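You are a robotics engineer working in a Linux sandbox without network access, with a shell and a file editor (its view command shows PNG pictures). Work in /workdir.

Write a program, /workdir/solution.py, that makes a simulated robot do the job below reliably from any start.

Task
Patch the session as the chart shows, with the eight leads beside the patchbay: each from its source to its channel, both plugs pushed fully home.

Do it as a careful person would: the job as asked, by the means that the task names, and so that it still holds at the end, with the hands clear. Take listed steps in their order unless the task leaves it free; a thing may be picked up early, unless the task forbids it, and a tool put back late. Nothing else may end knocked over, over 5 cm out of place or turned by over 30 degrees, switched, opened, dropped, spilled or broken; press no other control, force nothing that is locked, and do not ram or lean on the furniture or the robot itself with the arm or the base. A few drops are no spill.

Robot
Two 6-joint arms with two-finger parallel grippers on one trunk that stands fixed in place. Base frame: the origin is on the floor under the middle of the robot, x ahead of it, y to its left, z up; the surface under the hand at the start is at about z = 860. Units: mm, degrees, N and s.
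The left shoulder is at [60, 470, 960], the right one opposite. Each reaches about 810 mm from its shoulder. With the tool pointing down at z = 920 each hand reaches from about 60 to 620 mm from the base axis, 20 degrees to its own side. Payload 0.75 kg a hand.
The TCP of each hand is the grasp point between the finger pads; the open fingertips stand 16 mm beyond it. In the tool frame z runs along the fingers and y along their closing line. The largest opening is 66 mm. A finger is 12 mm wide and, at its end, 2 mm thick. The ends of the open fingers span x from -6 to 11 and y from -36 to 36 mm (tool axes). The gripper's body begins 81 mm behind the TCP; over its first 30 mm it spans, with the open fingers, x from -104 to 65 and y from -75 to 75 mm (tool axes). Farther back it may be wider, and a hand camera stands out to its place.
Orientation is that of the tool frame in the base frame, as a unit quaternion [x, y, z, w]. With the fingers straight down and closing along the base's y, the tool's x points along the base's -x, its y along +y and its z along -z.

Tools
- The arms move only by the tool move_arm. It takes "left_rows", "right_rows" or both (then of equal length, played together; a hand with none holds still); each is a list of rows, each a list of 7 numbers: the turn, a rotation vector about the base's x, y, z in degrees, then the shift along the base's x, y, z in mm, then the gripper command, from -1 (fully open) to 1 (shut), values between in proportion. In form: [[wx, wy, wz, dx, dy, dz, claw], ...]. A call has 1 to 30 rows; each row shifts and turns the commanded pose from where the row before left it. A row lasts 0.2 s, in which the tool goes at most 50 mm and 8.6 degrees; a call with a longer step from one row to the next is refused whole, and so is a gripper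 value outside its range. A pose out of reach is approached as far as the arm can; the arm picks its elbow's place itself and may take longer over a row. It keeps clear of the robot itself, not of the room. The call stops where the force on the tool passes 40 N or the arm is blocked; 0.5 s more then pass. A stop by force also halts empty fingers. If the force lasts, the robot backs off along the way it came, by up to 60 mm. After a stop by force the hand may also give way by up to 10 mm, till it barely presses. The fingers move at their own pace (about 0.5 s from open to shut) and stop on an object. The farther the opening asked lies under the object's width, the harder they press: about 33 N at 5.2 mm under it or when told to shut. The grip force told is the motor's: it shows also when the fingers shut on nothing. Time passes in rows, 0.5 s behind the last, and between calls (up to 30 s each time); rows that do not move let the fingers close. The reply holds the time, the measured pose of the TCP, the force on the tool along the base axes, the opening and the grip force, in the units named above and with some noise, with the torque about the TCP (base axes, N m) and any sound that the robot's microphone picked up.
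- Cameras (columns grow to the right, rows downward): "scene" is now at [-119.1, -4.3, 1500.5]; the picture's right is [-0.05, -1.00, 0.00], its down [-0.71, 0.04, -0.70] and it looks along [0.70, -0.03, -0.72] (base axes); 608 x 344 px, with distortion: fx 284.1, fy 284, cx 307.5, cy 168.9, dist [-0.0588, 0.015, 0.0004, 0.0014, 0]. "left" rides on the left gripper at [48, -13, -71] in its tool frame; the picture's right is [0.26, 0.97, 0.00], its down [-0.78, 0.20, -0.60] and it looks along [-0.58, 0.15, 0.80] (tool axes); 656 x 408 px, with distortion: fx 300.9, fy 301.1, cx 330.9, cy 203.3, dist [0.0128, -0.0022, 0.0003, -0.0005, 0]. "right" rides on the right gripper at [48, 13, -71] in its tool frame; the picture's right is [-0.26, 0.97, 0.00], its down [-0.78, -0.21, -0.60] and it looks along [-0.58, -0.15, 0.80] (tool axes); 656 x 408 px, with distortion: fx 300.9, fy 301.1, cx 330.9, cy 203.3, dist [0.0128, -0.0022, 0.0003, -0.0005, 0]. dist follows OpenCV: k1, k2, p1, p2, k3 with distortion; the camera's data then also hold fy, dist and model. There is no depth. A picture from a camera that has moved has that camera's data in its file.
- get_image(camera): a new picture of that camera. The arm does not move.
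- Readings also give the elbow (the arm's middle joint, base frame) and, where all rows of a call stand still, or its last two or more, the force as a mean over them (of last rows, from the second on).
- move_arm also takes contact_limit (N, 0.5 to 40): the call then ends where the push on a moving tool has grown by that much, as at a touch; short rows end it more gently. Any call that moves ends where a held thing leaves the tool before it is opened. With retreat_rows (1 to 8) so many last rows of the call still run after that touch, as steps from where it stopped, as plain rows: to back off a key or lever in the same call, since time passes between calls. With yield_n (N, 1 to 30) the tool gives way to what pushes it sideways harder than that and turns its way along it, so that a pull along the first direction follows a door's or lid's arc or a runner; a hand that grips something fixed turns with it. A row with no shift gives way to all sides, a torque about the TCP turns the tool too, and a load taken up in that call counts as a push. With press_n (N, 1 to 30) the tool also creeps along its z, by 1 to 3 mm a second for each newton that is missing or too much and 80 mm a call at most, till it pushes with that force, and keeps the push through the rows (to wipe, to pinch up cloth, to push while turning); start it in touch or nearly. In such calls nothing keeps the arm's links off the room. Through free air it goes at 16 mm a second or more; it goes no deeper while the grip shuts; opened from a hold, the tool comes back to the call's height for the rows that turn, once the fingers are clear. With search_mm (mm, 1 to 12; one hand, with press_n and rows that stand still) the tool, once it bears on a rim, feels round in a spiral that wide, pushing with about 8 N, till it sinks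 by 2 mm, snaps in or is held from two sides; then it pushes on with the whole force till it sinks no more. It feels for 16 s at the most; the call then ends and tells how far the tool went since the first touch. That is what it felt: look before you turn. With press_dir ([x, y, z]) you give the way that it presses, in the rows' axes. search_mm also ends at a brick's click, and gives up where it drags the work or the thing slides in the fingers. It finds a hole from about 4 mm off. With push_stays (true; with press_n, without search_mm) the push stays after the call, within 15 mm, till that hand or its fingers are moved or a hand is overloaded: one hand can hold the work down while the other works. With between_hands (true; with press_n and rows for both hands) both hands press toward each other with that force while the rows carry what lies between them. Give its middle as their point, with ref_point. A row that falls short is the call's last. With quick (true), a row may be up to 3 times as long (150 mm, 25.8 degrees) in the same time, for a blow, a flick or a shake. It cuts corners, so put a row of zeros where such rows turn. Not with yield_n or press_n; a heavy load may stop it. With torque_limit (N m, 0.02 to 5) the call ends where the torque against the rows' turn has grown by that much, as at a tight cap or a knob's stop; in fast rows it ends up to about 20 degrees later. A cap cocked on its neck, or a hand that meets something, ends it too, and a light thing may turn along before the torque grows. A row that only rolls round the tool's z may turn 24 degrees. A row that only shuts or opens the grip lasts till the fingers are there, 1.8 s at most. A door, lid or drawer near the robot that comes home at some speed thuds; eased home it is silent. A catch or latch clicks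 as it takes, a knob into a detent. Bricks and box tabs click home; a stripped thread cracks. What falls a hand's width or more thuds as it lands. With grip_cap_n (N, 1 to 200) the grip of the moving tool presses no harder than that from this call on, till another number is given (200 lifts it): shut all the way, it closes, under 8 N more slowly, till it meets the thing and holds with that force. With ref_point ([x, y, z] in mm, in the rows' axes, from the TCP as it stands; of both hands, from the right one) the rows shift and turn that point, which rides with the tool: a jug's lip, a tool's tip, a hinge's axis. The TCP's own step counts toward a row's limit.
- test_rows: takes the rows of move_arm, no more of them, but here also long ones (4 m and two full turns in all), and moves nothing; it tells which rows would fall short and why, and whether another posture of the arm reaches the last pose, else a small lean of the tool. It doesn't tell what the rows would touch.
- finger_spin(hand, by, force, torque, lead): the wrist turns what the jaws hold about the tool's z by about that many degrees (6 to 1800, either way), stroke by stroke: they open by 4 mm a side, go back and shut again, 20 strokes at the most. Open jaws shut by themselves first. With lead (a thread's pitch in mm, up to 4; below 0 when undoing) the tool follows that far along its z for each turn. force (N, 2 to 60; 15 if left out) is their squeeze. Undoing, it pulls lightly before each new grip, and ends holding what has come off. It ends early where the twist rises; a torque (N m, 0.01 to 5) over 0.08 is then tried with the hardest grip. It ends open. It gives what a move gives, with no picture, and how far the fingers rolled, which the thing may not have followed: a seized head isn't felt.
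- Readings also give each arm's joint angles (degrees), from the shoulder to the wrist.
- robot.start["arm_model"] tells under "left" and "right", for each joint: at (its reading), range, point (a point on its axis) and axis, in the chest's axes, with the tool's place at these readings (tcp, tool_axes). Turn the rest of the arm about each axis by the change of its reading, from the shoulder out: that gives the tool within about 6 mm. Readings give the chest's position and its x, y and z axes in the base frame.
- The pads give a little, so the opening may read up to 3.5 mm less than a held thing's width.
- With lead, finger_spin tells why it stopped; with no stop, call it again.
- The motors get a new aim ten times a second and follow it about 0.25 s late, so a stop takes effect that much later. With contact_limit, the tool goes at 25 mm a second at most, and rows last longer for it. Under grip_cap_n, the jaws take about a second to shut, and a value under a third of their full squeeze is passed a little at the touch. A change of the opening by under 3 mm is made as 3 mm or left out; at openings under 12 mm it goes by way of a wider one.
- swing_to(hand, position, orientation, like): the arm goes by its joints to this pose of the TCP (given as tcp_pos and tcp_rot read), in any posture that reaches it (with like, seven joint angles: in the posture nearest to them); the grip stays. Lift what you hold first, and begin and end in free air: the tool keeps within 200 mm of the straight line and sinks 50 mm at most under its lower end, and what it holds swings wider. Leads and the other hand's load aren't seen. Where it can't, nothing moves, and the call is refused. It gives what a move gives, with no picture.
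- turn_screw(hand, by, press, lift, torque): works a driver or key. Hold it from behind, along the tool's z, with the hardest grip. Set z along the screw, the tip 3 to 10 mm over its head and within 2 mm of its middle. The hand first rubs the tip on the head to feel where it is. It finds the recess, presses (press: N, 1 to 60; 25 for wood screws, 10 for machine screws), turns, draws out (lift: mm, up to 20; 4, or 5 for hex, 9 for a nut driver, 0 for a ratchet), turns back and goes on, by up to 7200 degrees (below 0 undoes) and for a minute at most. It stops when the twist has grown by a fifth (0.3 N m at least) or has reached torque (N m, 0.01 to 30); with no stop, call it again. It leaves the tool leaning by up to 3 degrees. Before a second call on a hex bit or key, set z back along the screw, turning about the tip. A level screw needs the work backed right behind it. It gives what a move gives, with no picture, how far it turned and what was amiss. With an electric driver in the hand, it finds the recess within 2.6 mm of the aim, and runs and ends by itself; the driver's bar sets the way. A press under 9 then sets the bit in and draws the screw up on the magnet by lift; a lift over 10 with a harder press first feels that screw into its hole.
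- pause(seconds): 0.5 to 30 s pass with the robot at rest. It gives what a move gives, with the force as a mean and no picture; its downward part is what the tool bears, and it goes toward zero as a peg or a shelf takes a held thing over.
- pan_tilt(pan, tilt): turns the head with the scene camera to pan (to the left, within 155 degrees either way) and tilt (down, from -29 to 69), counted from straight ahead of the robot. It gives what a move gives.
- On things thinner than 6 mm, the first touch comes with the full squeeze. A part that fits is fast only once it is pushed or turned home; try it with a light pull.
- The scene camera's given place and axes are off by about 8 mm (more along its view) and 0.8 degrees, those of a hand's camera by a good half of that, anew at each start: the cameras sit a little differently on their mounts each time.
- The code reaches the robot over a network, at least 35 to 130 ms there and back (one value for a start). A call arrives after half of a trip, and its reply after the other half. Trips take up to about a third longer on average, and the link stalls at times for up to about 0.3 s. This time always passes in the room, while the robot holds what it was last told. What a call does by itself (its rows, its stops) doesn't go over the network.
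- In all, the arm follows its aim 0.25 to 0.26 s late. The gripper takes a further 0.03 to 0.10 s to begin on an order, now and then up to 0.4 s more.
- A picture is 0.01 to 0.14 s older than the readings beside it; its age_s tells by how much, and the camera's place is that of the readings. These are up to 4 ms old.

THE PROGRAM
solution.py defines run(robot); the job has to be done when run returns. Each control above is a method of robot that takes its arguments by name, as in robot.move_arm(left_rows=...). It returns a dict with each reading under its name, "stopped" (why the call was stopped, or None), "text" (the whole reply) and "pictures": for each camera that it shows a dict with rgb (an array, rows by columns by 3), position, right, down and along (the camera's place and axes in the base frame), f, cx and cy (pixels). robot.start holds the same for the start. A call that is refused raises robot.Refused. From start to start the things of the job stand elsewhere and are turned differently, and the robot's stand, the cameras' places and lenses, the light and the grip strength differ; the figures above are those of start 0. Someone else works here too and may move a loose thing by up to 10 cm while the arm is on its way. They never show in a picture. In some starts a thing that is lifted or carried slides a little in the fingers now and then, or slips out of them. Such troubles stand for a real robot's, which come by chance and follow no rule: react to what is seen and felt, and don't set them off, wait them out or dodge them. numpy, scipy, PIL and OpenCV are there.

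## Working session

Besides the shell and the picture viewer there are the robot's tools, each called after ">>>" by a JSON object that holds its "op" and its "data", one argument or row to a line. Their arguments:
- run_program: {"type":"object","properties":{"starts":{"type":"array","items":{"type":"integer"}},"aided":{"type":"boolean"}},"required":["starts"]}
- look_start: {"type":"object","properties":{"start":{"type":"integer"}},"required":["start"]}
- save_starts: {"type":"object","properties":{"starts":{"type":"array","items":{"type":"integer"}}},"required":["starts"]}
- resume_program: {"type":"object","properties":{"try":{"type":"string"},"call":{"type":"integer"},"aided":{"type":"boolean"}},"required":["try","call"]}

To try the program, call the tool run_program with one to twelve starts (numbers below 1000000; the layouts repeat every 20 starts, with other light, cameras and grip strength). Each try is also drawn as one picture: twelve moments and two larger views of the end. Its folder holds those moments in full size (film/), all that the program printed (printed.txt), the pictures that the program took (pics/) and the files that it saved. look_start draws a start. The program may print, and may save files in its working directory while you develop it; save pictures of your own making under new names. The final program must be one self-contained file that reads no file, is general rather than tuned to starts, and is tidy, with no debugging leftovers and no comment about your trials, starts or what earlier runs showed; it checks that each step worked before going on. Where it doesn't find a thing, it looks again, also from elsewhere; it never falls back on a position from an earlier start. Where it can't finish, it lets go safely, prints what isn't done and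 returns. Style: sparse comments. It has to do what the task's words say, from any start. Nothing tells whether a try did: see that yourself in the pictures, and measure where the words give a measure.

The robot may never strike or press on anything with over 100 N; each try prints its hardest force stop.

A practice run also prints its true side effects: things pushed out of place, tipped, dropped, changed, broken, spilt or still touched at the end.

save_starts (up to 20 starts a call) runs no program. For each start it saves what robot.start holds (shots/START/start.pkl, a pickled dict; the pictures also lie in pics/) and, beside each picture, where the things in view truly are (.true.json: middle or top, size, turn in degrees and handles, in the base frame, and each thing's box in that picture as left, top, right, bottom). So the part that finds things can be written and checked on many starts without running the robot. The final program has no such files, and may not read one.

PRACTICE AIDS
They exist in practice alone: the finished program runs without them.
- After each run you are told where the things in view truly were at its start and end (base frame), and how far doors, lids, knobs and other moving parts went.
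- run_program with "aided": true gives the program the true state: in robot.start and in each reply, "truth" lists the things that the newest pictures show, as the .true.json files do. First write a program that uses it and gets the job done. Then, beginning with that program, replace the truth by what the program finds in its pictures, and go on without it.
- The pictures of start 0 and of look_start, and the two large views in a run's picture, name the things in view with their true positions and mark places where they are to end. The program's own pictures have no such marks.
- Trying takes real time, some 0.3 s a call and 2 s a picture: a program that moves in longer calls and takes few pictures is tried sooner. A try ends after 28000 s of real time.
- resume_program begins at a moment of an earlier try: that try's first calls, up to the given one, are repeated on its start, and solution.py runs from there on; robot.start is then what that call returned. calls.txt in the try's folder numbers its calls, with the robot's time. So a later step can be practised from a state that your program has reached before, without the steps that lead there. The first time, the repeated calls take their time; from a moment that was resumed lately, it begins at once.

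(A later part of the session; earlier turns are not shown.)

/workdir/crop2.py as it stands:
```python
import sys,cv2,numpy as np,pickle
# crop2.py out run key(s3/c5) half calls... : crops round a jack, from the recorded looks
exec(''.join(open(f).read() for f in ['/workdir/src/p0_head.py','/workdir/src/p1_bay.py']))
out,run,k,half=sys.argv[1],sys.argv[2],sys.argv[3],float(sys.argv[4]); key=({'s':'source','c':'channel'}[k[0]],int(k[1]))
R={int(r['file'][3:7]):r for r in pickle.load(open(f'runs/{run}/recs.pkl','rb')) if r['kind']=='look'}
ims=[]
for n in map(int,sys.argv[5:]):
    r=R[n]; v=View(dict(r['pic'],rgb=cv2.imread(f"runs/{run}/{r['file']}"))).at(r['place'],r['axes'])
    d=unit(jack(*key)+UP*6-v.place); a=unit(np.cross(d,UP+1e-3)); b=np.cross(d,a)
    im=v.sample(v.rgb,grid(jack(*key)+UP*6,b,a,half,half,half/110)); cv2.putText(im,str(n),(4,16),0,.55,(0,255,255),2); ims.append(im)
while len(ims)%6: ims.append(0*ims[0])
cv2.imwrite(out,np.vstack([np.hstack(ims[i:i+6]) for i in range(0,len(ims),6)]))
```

```bash
cd /workdir && cat src/p4_hand.py
```

```text
SLACK = np.radians([0.21, 0.6, 0.4, 0.12, 0.1, 0.2])
COMPLIANCE = np.radians([0.4, 0.28, 0.217, 1.0, 0.53, 1.8])
FRICTION = np.array([0.2, 1.3, 1.25, 0.05, 0.12, 0.07])
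FLEX, OPEN, PAD_GIVE = np.radians(0.35), 66.0, 0.066


class Trouble(Exception):
    """A step did not work and has to be taken again."""


class Snag(Trouble):
    """The cord of the held plug is caught."""


def tool_axes(axis, closing, angle):
    """Axes of a tool that holds a plug at `angle` degrees to its fingers, the tip on the camera's side."""
    cos, sin, normal = np.cos(np.radians(angle)), np.sin(np.radians(angle)), np.cross(axis, closing)
    return np.array([axis * sin - normal * cos, closing, axis * cos + normal * sin]).T


def upright(bearing, lean=0.0):
    """Axes of a tool that points down, its camera toward `bearing`, leaning away from the camera by `lean`."""
    return tool_axes(-UP, about_z(bearing) @ -EY, lean)


def wound(anchor, place, axes):
    """By how many degrees a cord, which leaves the fingers away from the camera, goes round them to get to a jack."""
    return wrap(heading(anchor - place) - heading(axes[:, 1]) + 90)


class Hand:
    """One arm, moved in the patchbay's frame. A Kalman filter keeps track of what its readings are off by."""

    def __init__(self, robot, name):
        start = robot.start
        self.robot, self.name, self.side = robot, name, 1 if name == "left" else -1
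        self.chain = Chain(start["arm_model"][name], np.array(start["chest position"]), start["chest axes"])
        self.slack, self.claw = np.zeros(6), -1.0
        self.held, self.heard, self.barred = None, "", set()
        self.anchor, self.wound = None, 0.0
        self.read(start)
        self.mount = View(start["pictures"][name]).within(*self.chain.forward(self.joints)[:2])
        self.mount_shift, self.white, self.aim = np.zeros(3), np.array([0.09, -0.1]), self.joints
        self.expect_bay([380.0, 0.0, 910.0], 0.0)

    def expect_bay(self, origin, yaw):
        """State: the patchbay's origin and heading, then the lasting and the passing offsets of the joints."""
        self.state = np.r_[origin, np.radians([yaw, 0, 1.0, -1.3, 0, 0, 0]), np.zeros(6)]
        self.doubt = np.diag(np.r_[10, 10, 4, np.radians([1.5, 1.5, 1.0, 1.2, 2.5, 2.5, 2.5]), np.full(6, FLEX)] ** 2)

    def read(self, reply):
        place, axes = reply[self.name + "_tcp_pos"], Rotation.from_quat(reply[self.name + "_tcp_rot"]).as_matrix()
        self.joints = self.chain.solve(place, axes, np.radians(reply[self.name + "_joint angles"])[JOINTS])[0]
        self.gap, self.force = reply[self.name + "_finger_gap"], np.array(reply[self.name + "_contact_force"])
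        self.width, self.clock = self.gap + PAD_GIVE * reply[self.name + "_grip_force"], reply["clock"]

    def frame(self):
        return self.state[:3], turn(UP * self.state[3]), self.state[4:10] + self.state[10:]

    def pose(self, joints=None):
        origin, frame, offsets = self.frame()
        place, axes, _ = self.chain.forward((self.joints if joints is None else joints) + offsets)
        return frame.T @ (place - origin), frame.T @ axes

    def joints_for(self, place, axes, seed=None):
        """Joint angles that bring the tool to a pose, or None where it is out of reach."""
        origin, frame, offsets = self.frame()
        joints = self.chain.reach(origin + frame @ place, frame @ axes, None if seed is None else seed + offsets)
        return None if joints is None else joints - offsets

    def shoulder(self):
        origin, frame, _ = self.frame()
        return frame.T @ (self.chain.points[1] - origin)

    def inward(self, place):
        """Bearing from a place to the shoulder."""
        return heading(self.shoulder() - place)

    def within_reach(self, place, axes):
        """The pose, with the tool raised away from the shoulder as far as is needed to reach it."""
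        hinge = unit(np.cross(UP, self.shoulder() - place))
        for angle in np.radians(np.arange(0, 100, 4)):
            if self.joints_for(place, turn(hinge * angle) @ axes) is not None:
                return place, turn(hinge * angle) @ axes
        raise Trouble("a place is out of reach")

    def path(self, poses, pace):
        """Joint angles row by row: straight lines between the poses, turning as the joints would."""
        path = [self.joints]
        for place, axes in poses:
            first, last = path[-1], self.joints_for(place, axes)
            if last is None:
                raise Trouble("a place is out of reach")
            begin = self.pose(first)[0]
            turns = [self.pose(first + (last - first) * share)[1] for share in np.linspace(0, 1, 7)]
            swing = 6 * max(np.degrees(np.linalg.norm(turn_of(b @ a.T))) for a, b in zip(turns, turns[1:]))
            count = int(max(np.linalg.norm(place - begin) / pace, swing / 7.5)) + 1
            for share in np.arange(1, count + 1) / count:
                blend = first + (last - first) * share
                straight = self.joints_for(begin + (place - begin) * share, self.pose(blend)[1], blend)
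                path.append(blend if straight is None else straight)
        return path

    def hold(self, plug, anchor, choosy):
        """Notes the plug that the fingers have shut on, and the jack in which the other end of its lead stands, if any."""
        place, axes = self.pose()
        note("log", "picked at", axes.T @ (plug.middle - place))  #DEV
        if not self.holds():
            raise Trouble("the fingers missed the plug")
        if choosy and self.width > 2 * RADIUS + 1.3:
            raise Trouble("the fingers have caught a cord with the plug")
        self.held = Plug(axes.T @ (plug.middle - place) * [1, 0, 1], unit(axes.T @ plug.axis * [1, 0, 1]))
        self.anchor, self.barred, self.wound = anchor, set(), 0.0 if anchor is None else wound(anchor, place, axes)

    def headroom(self, target):
        """How high the cord lets the tip of the held plug go over a jack."""
        return 78 if self.anchor is None else np.interp(np.linalg.norm(target - self.anchor), (150, 210), (90, 72))

    def winding(self, path):
        """How much farther the cord winds round the hand along a path."""
        return 0.0 if self.anchor is None else wrap(np.diff([wound(self.anchor, *self.pose(joints)) for joints in path])).sum()

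    def winding_to(self, target, swings):
        """For each swing of the hand at a jack, how far the cord ends wound round it, and how far the way there leads
        round the lead's other plug: on the far side of it, if the cord would otherwise wind too far."""
        sweep = wrap(heading(target - self.anchor) - heading(self.pose()[0] - self.anchor))
        path = self.path([self.within_reach(target + UP * 115, upright(self.inward(target), 28))], 100)
        coils = self.wound + sweep - wrap(np.diff([heading(self.pose(joints)[1][:, 1]) for joints in path])).sum() - swings
        laps = 360 * np.sign(coils) * (np.abs(coils) > 195)
        return coils - laps, sweep - laps

    def go(self, *poses, gap=None, pace=40.0, **options):
        path = self.path(poses, pace)
        self.claw = self.claw if gap is None else 1 - 2 * gap / OPEN
        self.follow(path, **options)

    def ease(self, *poses, touching=False):
        """Moves a held plug in short stages, and backs off where its cord pulls."""
        path, begin, way = self.path(poses, 34), 0, 0.0
        for end in range(1, len(path)):
            (place, axes), (next_place, next_axes) = self.pose(path[end - 1]), self.pose(path[end])
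            way += np.linalg.norm(next_place - place) + 50 * np.linalg.norm(turn_of(next_axes @ axes.T))
            if way > (70 if self.anchor is None else 28) or end == len(path) - 1:
                self.follow(path[begin:end + 1], touching=touching and not begin)
                if self.tugged():
                    self.follow(path[max(begin - 1, 0):end + 1][::-1], touching=True)
                    raise Snag("a cord is caught")
                begin, way = end, 0.0

    def follow(self, path, push=0.0, touching=False, **options):
        """Moves along a path. Each joint is aimed ahead by its friction and by its share of a downward push."""
        note("path", self, path)  #DEV
        if self.held:
            self.wound += self.winding(path)
        rows, (place, axes, _) = [], self.chain.forward(self.aim if touching else self.joints + self.slack)
        for before, joints in zip(path, path[1:]):
            self.slack = np.clip(self.slack + 15 * (joints - before), -SLACK, SLACK)
            self.aim = joints + self.slack - COMPLIANCE * self.chain.forward(joints)[2][2] * push / 1000
            next_place, next_axes, _ = self.chain.forward(self.aim)
            row = np.r_[np.degrees(turn_of(next_axes @ axes.T)), next_place - place]
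            parts = int(max(np.linalg.norm(row[:3]) / 8.55, np.linalg.norm(row[3:]) / 49.5)) + 1
            rows += [row / parts] * parts
            place, axes = next_place, next_axes
        for first in range(0, len(rows), 30):
            reply = self.play(rows[first:first + 30], **options)
            if reply["stopped"]:
                raise Trouble("the arm was stopped")

    def tugged(self):
        """Whether the force on the tool is more than the joints' friction explains."""
        by_friction = np.linalg.pinv(self.chain.forward(self.joints)[2].T)[:3] * FRICTION * 1000
        load = self.force + by_friction @ (self.slack / SLACK)
        tug = np.linalg.solve(np.eye(3) + by_friction @ by_friction.T / 38, load)
        note("log", "   tug", tug) if np.linalg.norm(tug) > 4.5 else None  #DEV
        return np.linalg.norm(tug) > 7.5

    def settle(self, place, axes, matter=(1, 1, 1)):
        """A last short move, repeated where the joints' friction leaves the tool off along the axes that matter."""
        for _ in range(3):
            self.go((place, axes), pace=14)
            if np.linalg.norm((self.pose()[0] - place) * matter) < 2.5 or self.force[2] > 12:
                return

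    def withdraw(self):
        """Backs the open fingers out from among the cords. If a loop hangs on them, they go down and turn out of it."""
        place, axes = self.pose()
        way = -axes[:, 2] if axes[2, 2] < -0.7 else UP
        low, high = (place + way * max((height - place[2]) / way[2], 5) for height in (72, 125))
        for swing in np.array([0, 70, -70, 110]) * (1 if self.wound > 0 else -1):
            spin = about_z(swing)
            turned = (low, low + spin @ (high - low), low + spin @ (high - low) + UP * 25)
            with suppress(Trouble):
                if swing:
                    self.go(self.within_reach(low, self.pose()[1]), self.within_reach(low, spin @ axes), gap=16, pace=30)
                self.go(*[self.within_reach(point, spin @ axes) for point in turned], pace=30)
                if not self.tugged():
                    return
            note("log", "SNAG", swing)  #DEV

    def rise(self, height):
        """Backs out along the fingers and goes up to a height, unless the tool is there already."""
        if not self.held and floor_at(self.pose()[0]) == 0 and self.pose()[0][2] < 100:
            self.withdraw()
        place, axes = self.pose()
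        if place[2] < height - 10:
            back = place + (UP if self.held else -axes[:, 2]) * min(25, height - place[2])
            move = self.ease if self.held else self.go
            move(self.within_reach(back, axes), self.within_reach(np.r_[back[:2], height], axes))

    def over_cords(self, place, axes):
        """Poses on the way to another that keep the empty hand above the cords on the panel."""
        here, here_axes = self.pose()
        over = [abs(end[1]) < BAY_HALF[1] + 15 for end in (here, place)]
        if not any(over) and here[1] * place[1] > 0 or np.linalg.norm((here - place)[:2]) < 30:
            return []
        return [self.within_reach(np.r_[end[:2], 150], turned) for end, turned, needed in
                ((here, here_axes, over[0] or not over[1]), (place, axes, over[1] or not over[0])) if needed and end[2] < 135]

    def over_panel(self, place, axes):
        """Poses on the way to another that keep a held plug above those in the panel, if the way leads across it."""
        here, here_axes = self.pose()
        if not floor_at(np.linspace(here, place, 12)).max() == 0:
            return []
        return [self.within_reach(np.r_[end[:2], 115], turned) for end, turned in ((here, here_axes), (place, axes))]

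    def play(self, rows, **options):
        rows = [[*map(float, row), self.claw] for row in rows]
        try:
            reply = self.robot.move_arm(**{self.name + "_rows": rows}, **options)
        except self.robot.Refused as refusal:
            raise Trouble("a move was refused") from refusal
        self.take_in(reply)
        if reply["stopped"]:
            self.slack, self.aim = np.zeros(6), self.joints
        return reply

    def take_in(self, reply):
        before = self.joints
        self.read(reply)
        self.heard += str(reply.get("heard") or "")
        keep = np.exp(-0.03 - np.linalg.norm(self.joints - before) / 0.7)
        decay = np.r_[np.ones(10), np.full(6, keep)]
        self.state = self.state * decay
        self.doubt = self.doubt * np.outer(decay, decay) + np.diag((1 - decay ** 2) * FLEX ** 2)

    def grip(self, gap, **options):
        self.claw = 1 - 2 * gap / OPEN
        return self.play([np.zeros(6)], **options)

    def creep(self, height):
        """Pulls or pushes on the gripped plug, harder step by step, till the tool is at a height."""
        way = np.sign(height - self.pose()[0][2])
        for _ in range(14):
            place, axes, _ = self.chain.forward(self.aim)
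            self.aim = self.chain.solve(place + UP * 1.4 * way, axes, self.aim)[0]
            self.play([[0, 0, 0, 0, 0, 1.4 * way]])
            note("log", "   risen", self.pose()[0][2] - height)  #DEV
            if way * (self.pose()[0][2] - height) > 0 or way * self.force[2] < -19:
                break
        self.go(self.pose(), touching=True)

    def loosen(self):
        """Eases the gripped plug up by a hair, and back if it jumps. Tells whether it came out of its catch."""
        start, heard = self.pose()[0][2], self.heard
        self.creep(start + 1.3)
        freed = "pop" in self.heard[len(heard):] or self.pose()[0][2] > start + 2
        if self.pose()[0][2] > start + 4:
            self.creep(start + 3)
        self.heard = heard
        return freed

    def let_go(self):
        self.held = None
        self.grip(24)
        self.withdraw()

    def holds(self):
        return 9.5 < self.gap < 15.5

    def tip(self):
        place, axes = self.pose()
        return place + axes @ tip_of(self.held)

    def camera(self, view):
        place, axes = self.pose()
        return view.at(place + axes @ (self.mount.place + self.mount_shift), axes @ self.mount.axes)

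    def snap(self):
        reply = self.robot.get_image(camera=self.name)
        self.heard += str(reply.get("heard") or "")
        view = View(reply["pictures"][self.name], self.white)
        axes = view.axes @ self.mount.axes.T
        self.joints = self.chain.solve(view.place - axes @ self.mount.place, axes, self.joints)[0]
        return self.camera(view)

    def look(self, anew=False):
        """A new view in the patchbay's frame, corrected by the panel where it shows. The patchbay may have been jogged."""
        view = self.snap()
        _, frame, offsets = self.frame()
        jacobian = self.chain.forward(self.joints + offsets)[2]
        shifts, turns = frame.T @ jacobian[:3], frame.T @ jacobian[3:]
        by_joint = np.vstack([shifts + np.cross(turns.T, view.place - self.pose()[0]).T, turns])
        by_state = np.c_[np.vstack([-frame.T, np.zeros((3, 3))]), -np.r_[np.cross(UP, view.place), UP], by_joint, by_joint]
        state, prior, self.marks = self.state, self.doubt, 0
        for jog, needed in ((0.02, 3), (1.0, 10)):
            loosened = prior + np.diag(np.r_[6, 6, 0, 0.025, np.zeros(12)] * jog) ** 2
            doubt = by_state @ loosened @ by_state.T + np.diag([0.01] * 3 + [1e-6] * 3)
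            reach = float(np.clip(round(3 * np.sqrt(np.diag(doubt) @ [1, 1, 0, 2e4, 2e4, 0])), 5, 16))
            fit = register_anew(view, doubt) if anew else register(view, doubt, np.zeros(6), reach)
            if fit and fit[2] >= max(needed, 1.5 * self.marks + 2, min(fit[3] / 3, 7) * (reach > 10)):
                nudge, left, self.marks, missed = fit
                gain = loosened @ by_state.T @ np.linalg.inv(doubt)
                self.state, self.doubt = state + gain @ nudge, loosened - gain @ (doubt - left) @ gain.T
                note("log", "   look jogged", fit[2:]) if jog == 1 else None  #DEV
                if self.marks > 0.4 * missed:
                    break
        note("look", self, view, self.camera(view), reach, self.marks and (0, 0, self.marks, missed))  #DEV
        return self.camera(view)
```

```bash
cd /workdir && cat src/p0_head.py src/p5_job.py d_tail.py e.py e3.py
```

```text
"""Patches eight leads into a desk patchbay as its chart shows."""
from collections import namedtuple
from contextlib import suppress
from copy import copy
from functools import lru_cache
from itertools import product

import cv2
import numpy as np
from scipy.optimize import least_squares
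from scipy.spatial.transform import Rotation

UP = np.array([0.0, 0.0, 1.0])


def unit(v):
    return np.asarray(v, float) / np.linalg.norm(v, axis=-1, keepdims=True)


def turn(vector):
    return Rotation.from_rotvec(vector).as_matrix()


def turn_of(matrix):
    return Rotation.from_matrix(matrix).as_rotvec()


def about_z(degrees):
    return turn(UP * np.radians(degrees))


def heading(v):
    return float(np.degrees(np.arctan2(v[1], v[0])))


def wrap(degrees):
    return (degrees + 180.0) % 360.0 - 180.0


class View:
    """A picture, freed of distortion, with the place and axes of its camera in some frame."""

    def __init__(self, picture, white=(0.0, 0.0)):
        self.picture = picture  #DEV
        self.lens = np.array([[picture["f"], 0, picture["cx"]], [0, picture.get("fy", picture["f"]), picture["cy"]], [0, 0, 1]])
        self.size = picture["rgb"].shape[1::-1]
        maps = cv2.initUndistortRectifyMap(self.lens, np.array(picture.get("dist", np.zeros(5)), float), None,
                                           self.lens, self.size, cv2.CV_32FC1)
        self.rgb = cv2.remap(picture["rgb"], *maps, cv2.INTER_CUBIC, borderMode=cv2.BORDER_REPLICATE)
        self.logs = np.log(cv2.GaussianBlur(self.rgb.astype(np.float32), (0, 0), 0.6) + 8)
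        self.chroma = self.logs[..., [0, 2]] - self.logs[..., [1]] - np.float32(white)
        self.place = np.array(picture["position"], float)
        self.axes = Rotation.from_matrix(np.array([picture["right"], picture["down"], picture["along"]], float).T).as_matrix()

    def at(self, place, axes):
        view = copy(self)
        view.place, view.axes = place, axes
        return view

    def within(self, origin, axes):
        return self.at(axes.T @ (self.place - origin), axes.T @ self.axes)

    def project(self, points):
        rays = (np.asarray(points, float) - self.place) @ (self.axes @ self.lens.T)
        return rays[..., :2] / np.maximum(rays[..., 2:], 1.0)

    def ray(self, pixel):
        return unit(self.axes @ np.linalg.solve(self.lens, [*pixel, 1.0]))

    def shows(self, pixels, margin=1):
        return np.all((pixels >= margin) & (pixels <= np.array(self.size) - 1 - margin), -1)

    def sample(self, image, points):
        """Values of the image at a 2-D array of points; zero where they are out of view."""
        return cv2.remap(image, self.project(points).astype(np.float32), None, cv2.INTER_LINEAR)


def grid(origin, first, second, half_first, half_second, step):
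    a = np.arange(-round(half_first / step), round(half_first / step) + 1) * step
    b = np.arange(-round(half_second / step), round(half_second / step) + 1) * step
    return np.asarray(origin, float) + a[:, None, None] * np.asarray(first) + b[None, :, None] * np.asarray(second)


def peak(score):
    """Row and column of the highest value, to a fraction of a cell."""
    i, j = np.unravel_index(np.argmax(score), score.shape)
    place = [float(i), float(j)]
    for axis, (line, k) in enumerate(((score[:, j], i), (score[i], j))):
        if 0 < k < len(line) - 1:
            place[axis] += 0.5 * (line[k - 1] - line[k + 1]) / min(line[k - 1] - 2 * line[k] + line[k + 1], -1e-6)
    return np.array(place), float(score[i, j])



CHART = {"red": (1, 3), "blue": (2, 1), "yellow": (3, 5), "green": (4, 2),
         "orange": (5, 7), "white": (6, 4), "purple": (7, 8), "pink": (8, 6)}
JACKS = list(product(("source", "channel"), range(1, 9)))
# Where a plug's middle lies in the tool's frame when the fingers hold its body, or bear on it from behind.
PAD, BEYOND = np.array([5.5, 0.0, 9.0]), np.array([16.8, 0.0, 28.8])
FINGERTIP = np.array([5.5, 0.0, 16.0])
GRIP_ANGLE, PARKED_DEPTH, HOME_DEPTH, SEATED_HEIGHT, DOUBTED = 28.0, 17.0, TIP - COLLAR, 19.5, 0.5
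SPAN, DANGLE_HEIGHT, SURE, ANGLES = 200.0, 205.0, 0.43, (6.0, 38.0)
TIME_ALLOWED = 2700.0


def gripped(angle, middle=np.array([4.0, 0.0, 10.0])):
    return Plug(middle, np.array([np.sin(np.radians(angle)), 0.0, np.cos(np.radians(angle))]))


def poised(held, bearing, tip):
    """The tool's pose that holds a plug upright with its tip at a point."""
    axes = upright(bearing, hand_angle(held))
    return tip - axes @ tip_of(held), axes


def wall_spots():
    """Places on the patchbay's front and cheeks, each with the bearing from which a plug is set against it."""
    spots = [(-BAY_HALF[0], y, 0) for y in range(-133, 134, 38)]
    for side in (1, -1):
        spots += [(x, side * BAY_HALF[1], -side * bearing) for x, bearing in ((25, 90), (0, 90), (-30, 90), (-54, 110))]
        spots += [(-BAY_HALF[0], side * 159, side * 20)]
    return spots


def pivoting(held, point, bearing, lean, goal):
    """Poses that swing a held plug to `goal` degrees from the fingers, its tip pressed against a wall at a point."""
    ahead, poses = about_z(bearing) @ EX, []
    for share in np.linspace(0, 1, 8):
        now = lean * (1 - share ** 2)
        axes, plug = upright(bearing, now), gripped(now + (hand_angle(held) - lean) * (1 - share) + goal * share, held.middle)
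        poses.append((point + ahead * (4 - 5 * share) - axes @ (tip_of(plug) - plug.axis * SHAFT_RADIUS), axes))
    return poses


def hand_points(gap):
    """Points on the fingers, the camera and the body of the gripper, in the tool's frame."""
    finger = ((16, 0, 11, 2), (4, -5, 15, 5), (-8, -8, 18, 8), (-20, -10, 22, 11), (-32, -12, 26, 14),
              (-45, -15, 30, 16), (-63, -20, 28, 22))
    points = [(x, k * (gap / 2 + out * share), z)
              for z, back, front, out in finger for x in (back, front) for k in (-1, 1) for share in (0, 1)]
    points += [(x, y, z) for x, z in ((45, -60), (55, -59), (64, -58), (71, -67), (78, -77)) for y in range(-33, 34, 11)]
    points += product((-35, 35), (-42 - gap / 2, -26 - gap / 2, 26 + gap / 2, 42 + gap / 2), (-81,))
    points += [(x, y, z) for x, z in ((-34, -81), (-50, -81), (-68, -94), (-86, -105), (-104, -105)) for y in range(-24, 25, 16)]
    points += product((-104,), (-25, 25), (-135,))
    return np.array(points + list(product((-45, 45), (-45, 45), (-200,))), float)


def outside_rod(points, first, last, radius):
    share = np.clip((points - first) @ (last - first) / np.sum((last - first) ** 2), 0, 1)
    return np.linalg.norm(points - first - share[..., None] * (last - first), axis=-1) - radius


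def outside_fixtures(points, front, back):
    """Distance from the patchbay's sides, the chart, the desk's front and the things at its back; floors may be touched."""
    x, y, z = np.moveaxis(points, -1, 0)
    bay = np.max([np.abs(x) - BAY_HALF[0], np.abs(y) - BAY_HALF[1], np.where(z > -1.5, z + 8, z)], 0)
    chart = np.max([0.3 * (z + BAY_HEIGHT) - 0.95 * (x - 85), y - 250, -200 - y, z - 250], 0)
    return np.min([bay, chart, np.maximum(back - x, z - 45), np.maximum(front - x, z + BAY_HEIGHT + 10)], 0)


def goals_of(colour):
    return list(zip(("source", "channel"), CHART[colour]))


def winding(way):
    """By how many degrees a cord winds round the hand while its plugs, one after the other, go from jack to jack."""
    (first, one), (second, other) = way
    return sum(abs(wrap(heading(jack(*fixed) - jack(*end)) - heading(jack(*fixed) - jack(*start))))
               for start, end, fixed in ((first, one, second), (second, other, one)))


def route(colour, side, seated, reach, barred=()):
    """The cheapest way for a lead that lies on one side: its cost and, plug by plug, the first jack and the goal.

    A plug that one hand can't bring to its goal is stood loosely in a free jack, from where it is taken on.
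    The first plug stays near its own side, so that the second isn't dragged onto the panel."""
    standing, goals = [key for key in seated if seated[key] == colour], goals_of(colour)
    free = [key for key in JACKS if key not in seated and side in reach[key]]
    spots = {key: jack(*key) for key in JACKS}
    crowd = {key: sum(abs(key[1] - other[1]) + (key[0] != other[0]) <= 1 for other in seated) for key in JACKS}

    def stops(index, goal):
        options = []
        for key in standing[index:index + 1] or free:
            drag = np.interp(side * spots[key][1], (-95, -57, -19, 19, 57, 133), (12, 8, 2.5, 0.9, 0.1, 0)) * (index == 0)
            if index == len(standing) and key in barred:
                continue
            if key == goal:
                options.append((drag, key))
            elif key not in goals and reach[key] & reach[goal]:
                way = abs(spots[key][1] - spots[goal][1]) / 400
                options.append((drag + 1.5 + way + 0.25 * crowd[key] + 0.3 * (key[0] == "source"), key))
        return sorted(options)[:6]

    ways = []
    for one, other in (goals, goals[::-1]):
        for (cost, first), (more, second) in product(stops(0, one), stops(1, other)):
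            strain = max(np.linalg.norm(spots[first] - spots[second]) - SPAN, 0)
            if first != second and strain < 37:
                way = [(first, one), (second, other)]
                beyond = 0.8 * ((first[0], second[0]) == ("channel", "source"))
                ways.append((cost + more + beyond + strain / 4 + min(winding(way), winding(way[::-1])) / 120, way))
    return min(ways, default=(50, None))


def working_order(places, reach):
    """The order of the leads, given by their distances to the left: inner ones first, unless free jacks would run out."""
    @lru_cache(None)
    def best(left):
        seated = {key: colour for colour in places if colour not in left for key in goals_of(colour)}
        options = []
        for colour in left:
            between = sum(0 < places[other] / places[colour] < 1 for other in left)
            cost, rest = best(tuple(other for other in left if other != colour))
            options.append((cost + 4 * between + route(colour, np.sign(places[colour]), seated, reach)[0], (colour,) + rest))
        return min(options, default=(0, ()))

    return best(tuple(places))[1]
import os, pickle, time, traceback
np.set_printoptions(precision=1, suppress=True, linewidth=220)
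class Dev:
    troubles=0; most=99; until=1e9; log=None; calls=[]; n=0; robot=None; recs=[]; last=None; truth=None; job=None; clock=0; t0=time.time()
def dlog(*a):
    if Dev.log is None: Dev.log=open('log.txt','w'); os.makedirs('im',exist_ok=True)
    print(f'[{Dev.n} {Dev.clock:.0f}]',*[round(float(x),2) if isinstance(x,float) else x for x in a],file=Dev.log,flush=True)
class Spy:
    def __init__(s,robot): s._r=robot; s.start=robot.start; s.Refused=robot.Refused
    def __getattr__(s,k):
        f=getattr(s._r,k)
        def call(**kw):
            r=f(**kw); Dev.n+=1; Dev.clock=r.get('clock',Dev.clock)
            if Dev.clock>Dev.until: raise RuntimeError('out of time')
            Dev.calls.append((Dev.n,k,kw,{a:b for a,b in r.items() if a not in('pictures','text')}))
            if k=='get_image':
                c=kw['camera']; p=r['pictures'][c]; Dev.last=f'im/{Dev.n:04d}_{c[0]}.png'
                cv2.imwrite(Dev.last,p['rgb'][...,::-1]); T=r.get('truth'); Dev.truth=T['things'] if isinstance(T,dict) else T
            elif k=='move_arm':
                h='left' if 'left_rows' in kw else 'right'
                dlog('mv',h[0],len(kw[h+'_rows']),{a:b for a,b in kw.items() if 'rows' not in a and a!='press_dir'} or '',np.array(r[h+'_tcp_pos']),'F',np.array(r[h+'_contact_force']),'gap',r[h+'_finger_gap'],r[h+'_grip_force'],r['stopped'] or '',r.get('heard') or '',r.get(f'the {h} tool went since the first touch') or '')
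            return r
        return call
def rec(kind,view,**kw):
    Dev.recs.append(dict(kind=kind,file=Dev.last,pic={k:v for k,v in view.picture.items() if k!='rgb'},place=view.place,axes=view.axes,white=Dev.job.hands[1 if Dev.last[-5]=='l' else -1].white,truth=Dev.truth,**kw))
def note(kind,*a):
    if kind=='log':
        dlog(*a)
        if a[0]=='TROUBLE':
            Dev.troubles+=1
            if Dev.troubles>=Dev.most: raise RuntimeError('enough troubles')
    elif kind=='path':
        h,path=a
        if Dev.job:
            c=[Dev.job.clearance(*h.pose(q),h.gap) if h.pose(q)[0][0]>-100 else 99 for q in path]
            if min(c)<3: dlog('   tight',np.array(c).round())
    elif kind=='look':
        h,prior,view,reach,fit=a
        if fit: dlog('   look',h.name[0],h.pose()[0],'marks',fit[2:],'reach',reach,'moved',view.place-prior.place)
        rec('look',view,pose=h.pose(),hand=h.name,prior=(prior.place,prior.axes),seated=dict(Dev.job.seated))
    elif kind=='plugs':
        view,c,P=a
        if P: dlog('   plugs',c,[(p.middle.round(),round(heading(p.axis)),round(np.degrees(np.arcsin(p.axis[2]))),round(float(p.quality),2)) for p in P])
    elif kind=='held':
        h,view,c,p=a; place,axes=h.pose()
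        dlog('   held',p.middle,'angle',hand_angle(p),'side',float(np.degrees(p.axis[1])),'q',float(p.quality),'tip',place+axes@(p.middle+p.axis*TIP),[((h.frame()[1].T@(t['centre']-h.frame()[0])).round().astype(int).tolist(),t['tilt']) for t in Dev.truth or [] if t['name']==c+' patch plug'])
        rec('held',view,colour=c,pose=(place,axes),plug=tuple(p),hand=h.name)
    elif kind=='standing':
        view,c,key,p=a; o,F,_=Dev.job.hands[1 if Dev.last[-5]=='l' else -1].frame(); T=[t for t in Dev.truth or [] if t['name']==c+' patch plug']
        t=min(T,key=lambda t:np.linalg.norm(t['centre']-(o+F@jack(*key)))) if T else None
        dlog('   standing',c,key,p.middle-jack(*key)-UP*COLLAR,np.degrees(p.axis[:2]),'q',float(p.quality),t and (t['centre'],t['tilt']))
        rec('standing',view,colour=c,key=key,plug=tuple(p))
    elif kind=='tip':
        h,c,key=a; p,A=h.pose(); H=h.held or gripped(GRIP_ANGLE,BEYOND); o,F,_=h.frame(); T=[t for t in Dev.truth or [] if t['name']==c+' patch plug']
        t=min(T,key=lambda t:np.linalg.norm(t['centre']-(o+F@p))) if T else None
        dlog('T',key,'tip',p+A@tip_of(H)-jack(*key),'lean',np.degrees((A@H.axis)[:2]),t and (t['centre'],t['tilt']))
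    elif kind=='point':
        job=Dev.job; state=dict(job.__dict__,robot=None,hands={k:dict(h.__dict__,robot=None,chain=None,mount=(h.mount.place,h.mount.axes)) for k,h in job.hands.items()})
        def plain(x):
            if isinstance(x,Plug): return ('Plug',)+tuple(x)
            if isinstance(x,dict): return {k:plain(v) for k,v in x.items()}
            if isinstance(x,list): return [plain(v) for v in x]
            return x
        pickle.dump((Dev.n,plain(state)),open(f'ck_{Dev.n:04d}.pkl','wb')); dlog('== point',*a); pickle.dump(Dev.recs,open('recs.pkl','wb'))
def dev_job(robot,resume=None):
    spy=Spy(robot)
    if resume:
        folder=resume.rsplit('/',1)[0]
        spy.start=pickle.load(open(f'/workdir/runs/{folder}/start.pkl','rb'))
    pickle.dump(dict(spy.start),open('start.pkl','wb'))
    job=Dev.job=Job(spy)
    if resume:
        def full(x):
            if isinstance(x,tuple) and x and isinstance(x[0],str) and x[0]=='Plug': return Plug(*x[1:])
            if isinstance(x,dict): return {k:full(v) for k,v in x.items()}
            if isinstance(x,list): return [full(v) for v in x]
            return x
        Dev.n,state=pickle.load(open(f'/workdir/runs/{resume}.pkl','rb')); state=full(state)
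        for k,h in job.hands.items(): h.__dict__.update({a:b for a,b in state['hands'][k].items() if a not in('robot','chain','mount')})
        job.__dict__.update({a:b for a,b in state.items() if a not in('robot','hands')})
    return job
def dev_run(robot,f,resume=None):
    try: f(dev_job(robot,resume))
    except Exception: dlog(traceback.format_exc()); print(traceback.format_exc()[-600:])
    finally: pickle.dump(Dev.recs,open('recs.pkl','wb')); pickle.dump(Dev.calls,open('calls.pkl','wb')); dlog('real',time.time()-Dev.t0)
def exp(job):
    Dev.most=14; Dev.until=1700
    job.work()
    for hand in job.hands.values(): job.rest(hand)
    job.scene(); print([c for c in CHART if not job.done(c)], Dev.troubles)
def run(robot): dev_run(robot,exp)
def exp(job):
    Dev.most=2; Dev.until=544+160
    job.patch('yellow')
    print(job.proud,job.stalls)
def run(robot): dev_run(robot,exp,resume='020_start24/ck_0480')
```

```bash
cd /workdir && cat src/p3_see.py
```

```text
def mount_shift(views, gap):
    """How far the camera truly sits from its given place, from views of the open fingers in the tool's frame."""
    view, pixels = views[0], []
    image = np.log(np.max([v.rgb.max(2) for v in views], 0).astype(np.float32) + 20)
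    corners = np.array([[11.0, -gap / 2, 16.0], [11.0, gap / 2, 16.0]])
    cells = np.stack(np.meshgrid(np.arange(-18, 19), np.arange(-18, 19)), -1)
    for corner, side in zip(corners, (-1, 1)):
        at, *rays = view.project(corner + np.array([[0, 0, 0], [-11, 0, 0], [19, side * 16, -61]]))
        wedge = np.ones(cells.shape[:2], np.float32)
        for edge, other in (rays, rays[::-1]):
            normal = unit([at[1] - edge[1], edge[0] - at[0]])
            wedge *= np.clip(0.5 + cells @ normal * np.sign(normal @ (other - at)) / 2, 0, 1)
        u, v = np.round(at).astype(int)
        place, match = peak(cv2.matchTemplate(image[v - 78:v + 79, u - 78:u + 79], -wedge, cv2.TM_CCOEFF_NORMED))
        if match < 0.75:
            return None
        pixels.append(np.array([u, v]) + place[::-1] - 60)
    fit = least_squares(lambda shift: (view.project(corners - shift) - pixels).ravel(), np.zeros(3))
    return fit.x if np.linalg.norm(fit.fun) < 6 and np.linalg.norm(fit.x) < 25 else None


def white_of(view):
    """The colour cast of a camera, from the brightest of the nearly grey pixels."""
    grey = np.abs(view.chroma).max(2) < 0.35
    light = view.logs.mean(2)
    return np.median(view.chroma[grey & (light >= np.percentile(light[grey], 90))], 0)


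# Log ratios red/green and blue/green of each lead's colour, less those of white.
TINTS = {"red": (1.0, -0.12), "orange": (0.59, -0.88), "yellow": (0.16, -1.15), "green": (-0.62, -0.47),
         "blue": (-0.35, 0.58), "purple": (0.41, 0.7), "pink": (0.52, 0.16), "white": (0.0, 0.0)}
# A plug, measured from the middle of its coloured body toward its tip.
TIP, COLLAR, BODY, BOOT = 50.0, 20.3, 14.0, -24.0
SHAFT_RADIUS, RADIUS, BOOT_RADII = 3.0, 7.0, (4.3, 2.8)
SIDES = np.arange(0, 360, 15)
Plug = namedtuple("Plug", "middle axis quality", defaults=[1.0])


def tip_of(plug):
    return plug.middle + plug.axis * TIP


def likeness(view, colour):
    """How much each pixel looks like this lead, from 0 to 1."""
    tint = np.float32(TINTS[colour])
    if colour == "white":
        return np.exp(-(view.chroma ** 2).sum(2) / 0.06) * np.clip((view.logs.mean(2) - 4.0) / 0.7, 0, 1)
    strength = np.clip(view.chroma @ tint / (tint @ tint), 0.85, 1.2 if colour == "pink" else 1.8)
    miss = ((view.chroma - strength[..., None] * tint) ** 2).sum(2)
    return np.exp(-miss / (0.075 * strength ** 2)) * np.clip((view.logs.max(2) - 3.0) / 0.5, 0, 1)


def edge_field(view, blur):
    """Per pixel, a vector of twice the angle of the gradient; its length is 1 on the crest of a clear edge."""
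    image = cv2.GaussianBlur(np.dstack([view.logs.mean(2), view.chroma]), (0, 0), blur)
    dx, dy = (cv2.Scharr(image, -1, *order, scale=(blur + 0.8) / 13) for order in ((1, 0), (0, 1)))
    field = np.dstack([(dx * dx - dy * dy).sum(2), (2 * dx * dy).sum(2)])
    crest = cv2.dilate(np.linalg.norm(field, axis=2), np.ones((2 * round(blur) + 3,) * 2))
    return field / (crest + 0.15 ** 2)[..., None]


def plug_outline(from_behind, held):
    """Spots on a plug's edges (along it, across the sight, toward the eye), the way they run, and their weights."""
    def sides(weight, count, first, last):
        return [((along, k * radius, 0), (last[0] - first[0], k * (last[1] - first[1]), 0), weight / count / 2)
                for along, radius in np.linspace(first, last, count) for k in (-1, 1)]

    def arc(weight, along, radius, angles, near=1):
        return [((along, k * radius * np.sin(a), near * radius * np.cos(a)), (0, k * np.cos(a), -near * np.sin(a)),
                 weight / len(angles) / 2) for a in angles for k in (-1, 1)]

    near = 1 if from_behind else -1
    edges = sides(2.0, 7, (COLLAR + 7, SHAFT_RADIUS), (TIP - 3, SHAFT_RADIUS))
    edges += sides(0.6, 2, (BODY + 2, RADIUS), (COLLAR - 1.5, RADIUS))
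    edges += sides(0.8 if held else 2.5, 6, (3 - BODY, RADIUS), (BODY - 2, RADIUS))
    edges += sides(0.8, 3, (BOOT + 1, BOOT_RADII[1] + 0.15), (BOOT + 6, BOOT_RADII[1] + 0.9))
    edges += arc(0.8, TIP + 0.2, 0.8, (0.3,), near) + arc(0.8, COLLAR, RADIUS, (0.65, 0.95), near)
    edges += arc(1.5, BODY, RADIUS, (0.15, 0.5, 0.85)) + arc(0.8, -BODY, RADIUS, (0.75, 1.05), -near)
    edges += arc(1.0, -BODY, BOOT_RADII[0] if from_behind else RADIUS, (0.1, 0.35))
    edges += arc(0.5, BOOT, BOOT_RADII[1], (0.3,))
    spots, ways, weights = (np.float32(part) for part in zip(*edges))
    return np.vstack([spots, spots + 0.5 * unit(ways)]).astype(np.float32), weights / weights.sum()


class PlugMatcher:
    """Scores poses of a plug of one colour against a view. A pose is the middle followed by the axis."""

    def __init__(self, view, colour, held=False):
        self.view, self.colour, self.held = view, colour, held
        self.like, self.light = likeness(view, colour), view.logs.max(2)
        self.fields = {blur: edge_field(view, blur) for blur in (2.0, 0.7)}
        self.outlines = np.array([plug_outline(behind, held)[0] for behind in (False, True)])
        self.weights = plug_outline(True, held)[1]

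    def pixels(self, poses, spots):
        sight, axis = poses[:, :3] - self.view.place, unit(poses[:, 3:])
        side, camera = unit(np.cross(axis, sight)), self.view.axes @ self.view.lens.T
        frames = np.stack([axis, side, np.cross(axis, side)], 1) @ camera
        rays = np.float32(spots) @ np.float32(frames) + np.float32(sight @ camera)[:, None]
        return rays[..., :2] / np.maximum(rays[..., 2:], 1)

    def mean(self, image, poses, alongs, acrosses, radius):
        spots = [(s, a, np.sqrt(max(radius ** 2 - a * a, 0))) for s in alongs for a in acrosses]
        return cv2.remap(image, self.pixels(poses, spots), None, cv2.INTER_LINEAR).mean(1)

    def areas(self, poses):
        """How well the coloured body and the black boot fit, up to 1."""
        length = np.linspace(-11, 11, 5)
        body = self.mean(self.like, poses, length, (-4.5, 0, 4.5), RADIUS)
        around = self.mean(self.like, poses, length, (-9.5, 9.5), 0) + 0.4 * self.mean(self.like, poses, (-20,), (0,), 3.3)
        if self.colour != "white":
            around += 0.4 * self.mean(self.like, poses, (17.5, 30), (-2, 2), 5)
        darker = (self.mean(self.light, poses, (-8, 8, 17), (-3, 3), RADIUS)
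                  - self.mean(self.light, poses, (-19, -22), (0,), 3.3))
        return body * (0.6 + 0.4 * np.clip(darker / 0.7, -1, 1)) - 0.5 * around

    def edges(self, poses, blur=0.7):
        """How well the edges fit, up to 1."""
        behind = np.sum((poses[:, :3] - self.view.place) * poses[:, 3:], 1) > 0
        spots, ahead = np.split(self.pixels(poses, self.outlines[behind.astype(int)]), 2, 1)
        u, v = np.moveaxis(ahead - spots, 2, 0)
        field = cv2.remap(self.fields[blur], np.ascontiguousarray(spots), None, cv2.INTER_LINEAR)
        return (field[..., 0] * (v * v - u * u) - field[..., 1] * 2 * u * v) / (u * u + v * v + 1e-6) @ self.weights

    def fit(self, poses, cost):
        """The best plug found by differential evolution from these poses on; `cost` rates a pose's unlikeliness."""
        random = np.random.default_rng(0)
        scores = self.areas(poses) - cost(poses)
        poses = poses[np.argsort(-scores)[:200]]
        for blur, rounds in ((2.0, 14), (0.7, 22)):
            def rate(poses):
                return self.edges(poses, blur) + 0.5 * self.areas(poses) - cost(poses)

            scores = rate(poses)
            for _ in range(rounds):
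                best = poses[np.argsort(-scores)[random.integers(0, 25, len(poses))]]
                first, second = poses[random.integers(0, len(poses), (2, len(poses)))]
                step = random.uniform(0.1, 0.7, (len(poses), 1))
                trials = poses + random.uniform(0, 1.2, step.shape) * (best - poses) + step * (first - second)
                trials += random.normal(0, blur, poses.shape) * [0.08, 0.08, 0.08, 0.003, 0.003, 0.003]
                trials[:, 3:] = unit(trials[:, 3:])
                rated = rate(trials)
                poses, scores = np.where((rated > scores)[:, None], trials, poses), np.maximum(rated, scores)
        best = poses[[np.argmax(scores)]]
        shaft = 0 if self.colour == "white" else self.mean(self.like, best, (28, 34, 40, 46), (-1, 1), SHAFT_RADIUS)
        quality = self.edges(best) * np.clip(self.areas(best) / 0.4, 0, 1) * np.clip(1.2 - shaft, 0, 1)
        return Plug(best[0, :3], best[0, 3:], float(quality[0]))


def floor_at(points):
    return np.where(np.all(np.abs(np.asarray(points)[..., :2]) <= BAY_HALF, -1), 0.0, -BAY_HEIGHT)


def hangs(point):
    """Whether a plug's middle is below the desk's top, so over its front edge."""
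    return point[2] < 3 - BAY_HEIGHT


def height_over_floor(poses):
    """How far the lowest point of each plug is above the desk or the panel."""
    level = np.sqrt(np.clip(1 - poses[:, 5] ** 2, 0, 1))
    points = [(poses[:, :3] + along * poses[:, 3:], radius) for along, radius in
              ((TIP - 1, SHAFT_RADIUS), (COLLAR, RADIUS), (-BODY, RADIUS))]
    return np.min([point[:, 2] - radius * level - floor_at(point) for point, radius in points], 0)


def settled(plug, ray):
    """The plug slid along the line of sight onto the desk or the panel, if it is that close to lying there."""
    axis = unit(plug.axis * [1, 1, 0]) if abs(plug.axis[2]) < 0.08 else plug.axis
    height = height_over_floor(np.r_[plug.middle, axis][None])[0]
    if not -10 < height < 3 or ray[2] > -0.4:
        return plug
    return Plug(plug.middle - ray * height / ray[2], axis, plug.quality)


def loose_plugs(view, colour, around, within):
    """The plugs of a colour that a view shows within some distance of a point, best first."""
    def cost(poses):
        if hangs(around):
            return 0.05 * (1 + poses[:, 5])
        height = height_over_floor(poses)
        return 0.02 * np.clip(-2 - height, 0, 50) + 0.006 * np.clip(np.abs(height), 0, 12) + 0.3 * np.clip(poses[:, 5] - 0.05, 0, 0.4)

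    matcher, random, plugs = PlugMatcher(view, colour), np.random.default_rng(0), []
    solid = cv2.GaussianBlur(cv2.erode(matcher.like, np.ones((7, 7))), (0, 0), 4)
    spots = np.argwhere((solid == cv2.dilate(solid, np.ones((15, 15)))) & (solid > 0.1))
    for row, column in sorted(spots, key=lambda spot: -solid[tuple(spot)])[:30]:
        ray = view.ray((column, row))
        points = view.place + np.arange(55, 500, 2.0)[:, None] * ray
        if hangs(around):
            possible = (points[:, 0] < -70) & (points[:, 2] < -35) & (points[:, 2] > -240)
        else:
            possible = np.logical_and.accumulate(points[:, 2] > floor_at(points) + 1) & (points[:, 2] < 90)
        points = points[possible & (np.linalg.norm((points - around)[:, :2], axis=1) < within)]
        if not len(points) or any(np.linalg.norm(np.cross(plug.middle - view.place, ray)) < 13 for plug in plugs):
            continue
        shares = random.random(3000) ** (1 if hangs(around) else 3)
        middles = points[-1 - (len(points) * shares).astype(int)] + random.normal(0, 3, (3000, 3))
        axes = unit(random.normal(0, 1, (3000, 3)) * [1, 1, 0.5] - 2 * UP * hangs(around))
        poses = np.c_[middles, axes]
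        if np.max(matcher.areas(poses) - cost(poses)) > 0.3:
            plug = matcher.fit(poses, cost)
            on_chart = plug.middle[0] > 150 and abs(plug.middle[1]) < 250
            if plug.quality > 0.25 and not on_chart and all(np.linalg.norm(plug.middle - other.middle) > 10 for other in plugs):
                plugs.append(plug if hangs(around) else settled(plug, ray))
    return sorted(plugs, key=lambda plug: -plug.quality)


def standing_plug(view, colour, socket):
    """The plug that stands in a jack, at any depth."""
    def cost(poses):
        foot = poses[:, :3] + poses[:, 3:] * poses[:, 2:3] - socket
        return (0.02 * (np.sum(foot[:, :2] ** 2, 1) / 1.0 ** 2 + np.sum(poses[:, 3:5] ** 2, 1) / 0.05 ** 2)
                + 0.1 * np.clip(COLLAR - 2 - poses[:, 2], 0, None))

    random = np.random.default_rng(0)
    axes = unit(random.normal(0, 0.04, (1500, 3)) - UP)
    middles = socket - axes * random.uniform(COLLAR - 2, TIP, (1500, 1)) + random.normal(0, 1, (1500, 3))
    return PlugMatcher(view, colour).fit(np.c_[middles, axes], cost)


def hand_angle(plug):
    return float(np.degrees(np.arctan2(plug.axis[0], plug.axis[2])))


def held_plug(view, colour, expected, slide, swing):
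    """The plug between the fingers, from a view in the tool's frame. It is expected within `slide` mm and `swing` degrees."""
    def cost(poses):
        moved = np.linalg.norm(poses[:, :3] - expected.middle, axis=1) / slide
        turned = np.degrees(np.linalg.norm(poses[:, 3:] - expected.axis, axis=1)) / swing
        return 0.02 * ((poses[:, 1] / 0.7) ** 2 + (poses[:, 4] / 0.03) ** 2) + 0.04 * np.log1p(moved ** 2 + turned ** 2)

    random = np.random.default_rng(0)
    angles = np.radians(hand_angle(expected) + random.normal(0, 2 * swing + 5, 4000))
    middles = expected.middle * [1, 0, 1] + random.normal(0, 1, (4000, 3)) * [slide + 3, 0.4, slide + 3]
    return PlugMatcher(view, colour, held=True).fit(np.c_[middles, np.sin(angles), 0 * angles, np.cos(angles)], cost)


def cord_beside(view, socket, colours):
    """A cord that lies on the panel close to a jack: how clearly it shows, the way to it and its distance.

    One that hangs in the air looks too wide to count."""
    best = (0.0, EX, 0.0)
    for colour in colours:
        like = likeness(view, colour)
        for way in (about_z(angle) @ EX for angle in range(0, 180, 10)):
            points = grid(socket + UP * 2, way, np.cross(UP, way), 15, 12, 0.5)
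            radius, along = np.linalg.norm((points - socket)[..., :2], axis=2), np.abs(np.arange(-24, 25)) / 2
            counts = view.shows(view.project(points)) & (radius > 9 if colour == "white" else along <= 6)
            across = (view.sample(like, points) * counts).sum(1) / np.maximum(counts.sum(1), 10)
            flanks = np.maximum(np.maximum(across[:-16], across[16:]), across[1:-15] + across[15:-1] - 0.5)
            ridge = np.convolve(across, np.ones(5) / 5, "same")[8:-8] - flanks
            offset = (np.argmax(ridge) - 22) / 2
            if ridge.max() > best[0]:
                best = (float(ridge.max()), way * (1 if offset >= 0 else -1), abs(offset))
    return best


def cord_under(views, socket, colours):
    """For each of SIDES, how clearly the views show a cord that passes under the collar of a plug on that side."""
    across, side, radius, flank, bend, rise, along = np.meshgrid(
        (0, -4.2, 4.2), np.radians(SIDES), (5, 7), (-1, 1), (-0.03, 0, 0.025, 0.05), (0, 0.2, 0.45), np.arange(4, 19, 2), indexing="ij")
    flat = (radius + 1j * flank * along * np.exp(0.5j * flank * bend * along) + across * np.exp(1j * flank * bend * along)) * np.exp(1j * side)
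    points = socket + np.stack([flat.real, flat.imag, 2 + rise * np.maximum(along - 5, 0)], -1)
    shown, ridges = 0, 0
    for view in views:
        rays = view.place - points[0]
        hidden = [np.linalg.norm((points[0] - socket + rays * far)[..., :2], axis=-1) < 7.5 for far in np.linspace(0.01, 34 / rays[..., 2].mean(), 9)]
        seen = view.shows(view.project(points[0])) & ~np.any(hidden, 0)
        likes = np.array([view.sample(likeness(view, colour), points.reshape(3 * len(SIDES), -1, 3)).reshape(along.shape) for colour in colours])
        shown, ridges = shown + seen.sum(-1), ridges + ((likes[:, 0] - likes[:, 1:].mean(1)) * seen).sum(-1)
    flanks = ((ridges + 0.3 * len(views)) / (shown + len(views))).max((-1, -2))
    return (0.5 * flanks.min(-1) + 0.5 * flanks.mean(-1)).max((0, 2))
```

```bash
cd /workdir && nproc && free -g | head -2 && ls runs | tail -12 && cat lg.sh ev.sh sm.sh cr.sh && grep -n "tips at" runs/02[34]*/log.txt | cut -c1-120
```

```text
2
               total        used        free      shared  buff/cache   available
Mem:               3           0           3           0           0           3
020_start38
020_start39
021_start24
022_start24
023_start100
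023_start107
023_start111
023_start112
024_start105
024_start110
024_start114
024_start117
#!/bin/bash
# lg.sh run [from call] [to call] : compact log
awk -v a=${2:-0} -v b=${3:-99999} '{n=substr($1,2)+0; if (n>=a && n<=b) print}' runs/$1/log.txt | grep -v "${X:-look\|refit}" | sed 's/array(//g; s/  */ /g; s/(right hand)//; s/(left hand)//; s/(the readings.*//; s/grip_cap_n/cap/; s/channel/C/g; s/source/S/g' | tr -d "'" | cut -c1-${W:-170}
#!/bin/bash
# ev.sh run from to : events only
X="look\|refit\|tight\|cords\| mv \|bay \| T (\|standing\|picked at\|mount" W=${W:-150} ./lg.sh $1 $2 $3 | sed 's/== point \([a-z]*\) {.*, \(.*, .*\)}/== \1 \2/; s/ side [-0-9.]*//; s/ \[(\[\([^]]*\)\], \([0-9]*\)), (\[\([^]]*\)\], \([0-9]*\))\]/ T \1 \2 | \3 \4/'
#!/bin/bash
# sm.sh run : troubles, snags and finished leads
awk '/TROUBLE|SNAG|CAUGHT|order|unsure|real/ {print} /== point/ { if ($5!=c) {print $1,$2,"LEAD",$5; c=$5} last=$0 } END {print last}' runs/$1/log.txt | tr -d "'" | sed 's/  */ /g; s/TROUBLE/!/' | cut -c1-${W:-230} | paste -sd' ' | fold -w 4000
#!/bin/bash
# cr.sh out run key half from to [max] : crops of all looks in a range
N=$(grep -h "look [lr] " runs/$2/log.txt | sed 's/^\[\([0-9]*\) .*/\1/' | awk -v a=$5 -v b=$6 '$1>=a && $1<=b' | uniq | head -${7:-24})
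python3 crop2.py $1 $2 $3 $4 $N
runs/023_start100/log.txt:1229:[816 947]    tips at 6.96
runs/023_start112/log.txt:460:[300 344]    tips at 2.82
runs/023_start112/log.txt:529:[346 392]    tips at 3.5
runs/023_start112/log.txt:604:[394 446]    tips at 1.27
runs/024_start105/log.txt:1632:[1070 1182]    tips at 2.26
runs/024_start105/log.txt:1719:[1122 1232]    tips at 2.45
runs/024_start105/log.txt:1795:[1168 1278]    tips at -0.45
runs/024_start105/log.txt:2089:[1354 1484]    tips at 2.56
runs/024_start110/log.txt:826:[509 598]    tips at 3.13
runs/024_start110/log.txt:890:[551 641]    tips at 5.39
runs/024_start110/log.txt:962:[595 688]    tips at 3.24
runs/024_start114/log.txt:500:[316 388]    tips at 2.09
runs/024_start114/log.txt:577:[363 433]    tips at 1.27
runs/024_start114/log.txt:644:[406 477]    tips at 2.15
runs/024_start114/log.txt:818:[506 575]    tips at 1.59
runs/024_start114/log.txt:1146:[699 779]    tips at 1.14
runs/024_start114/log.txt:1545:[943 1044]    tips at 4.12
runs/024_start114/log.txt:2461:[1525 1690]    tips at 5.35
runs/024_start117/log.txt:1581:[1008 1136]    tips at 4.21
runs/024_start117/log.txt:1658:[1056 1187]    tips at 1.23
runs/024_start117/log.txt:1730:[1100 1232]    tips at 2.56
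runs/024_start117/log.txt:1817:[1150 1284]    tips at 2.0
```

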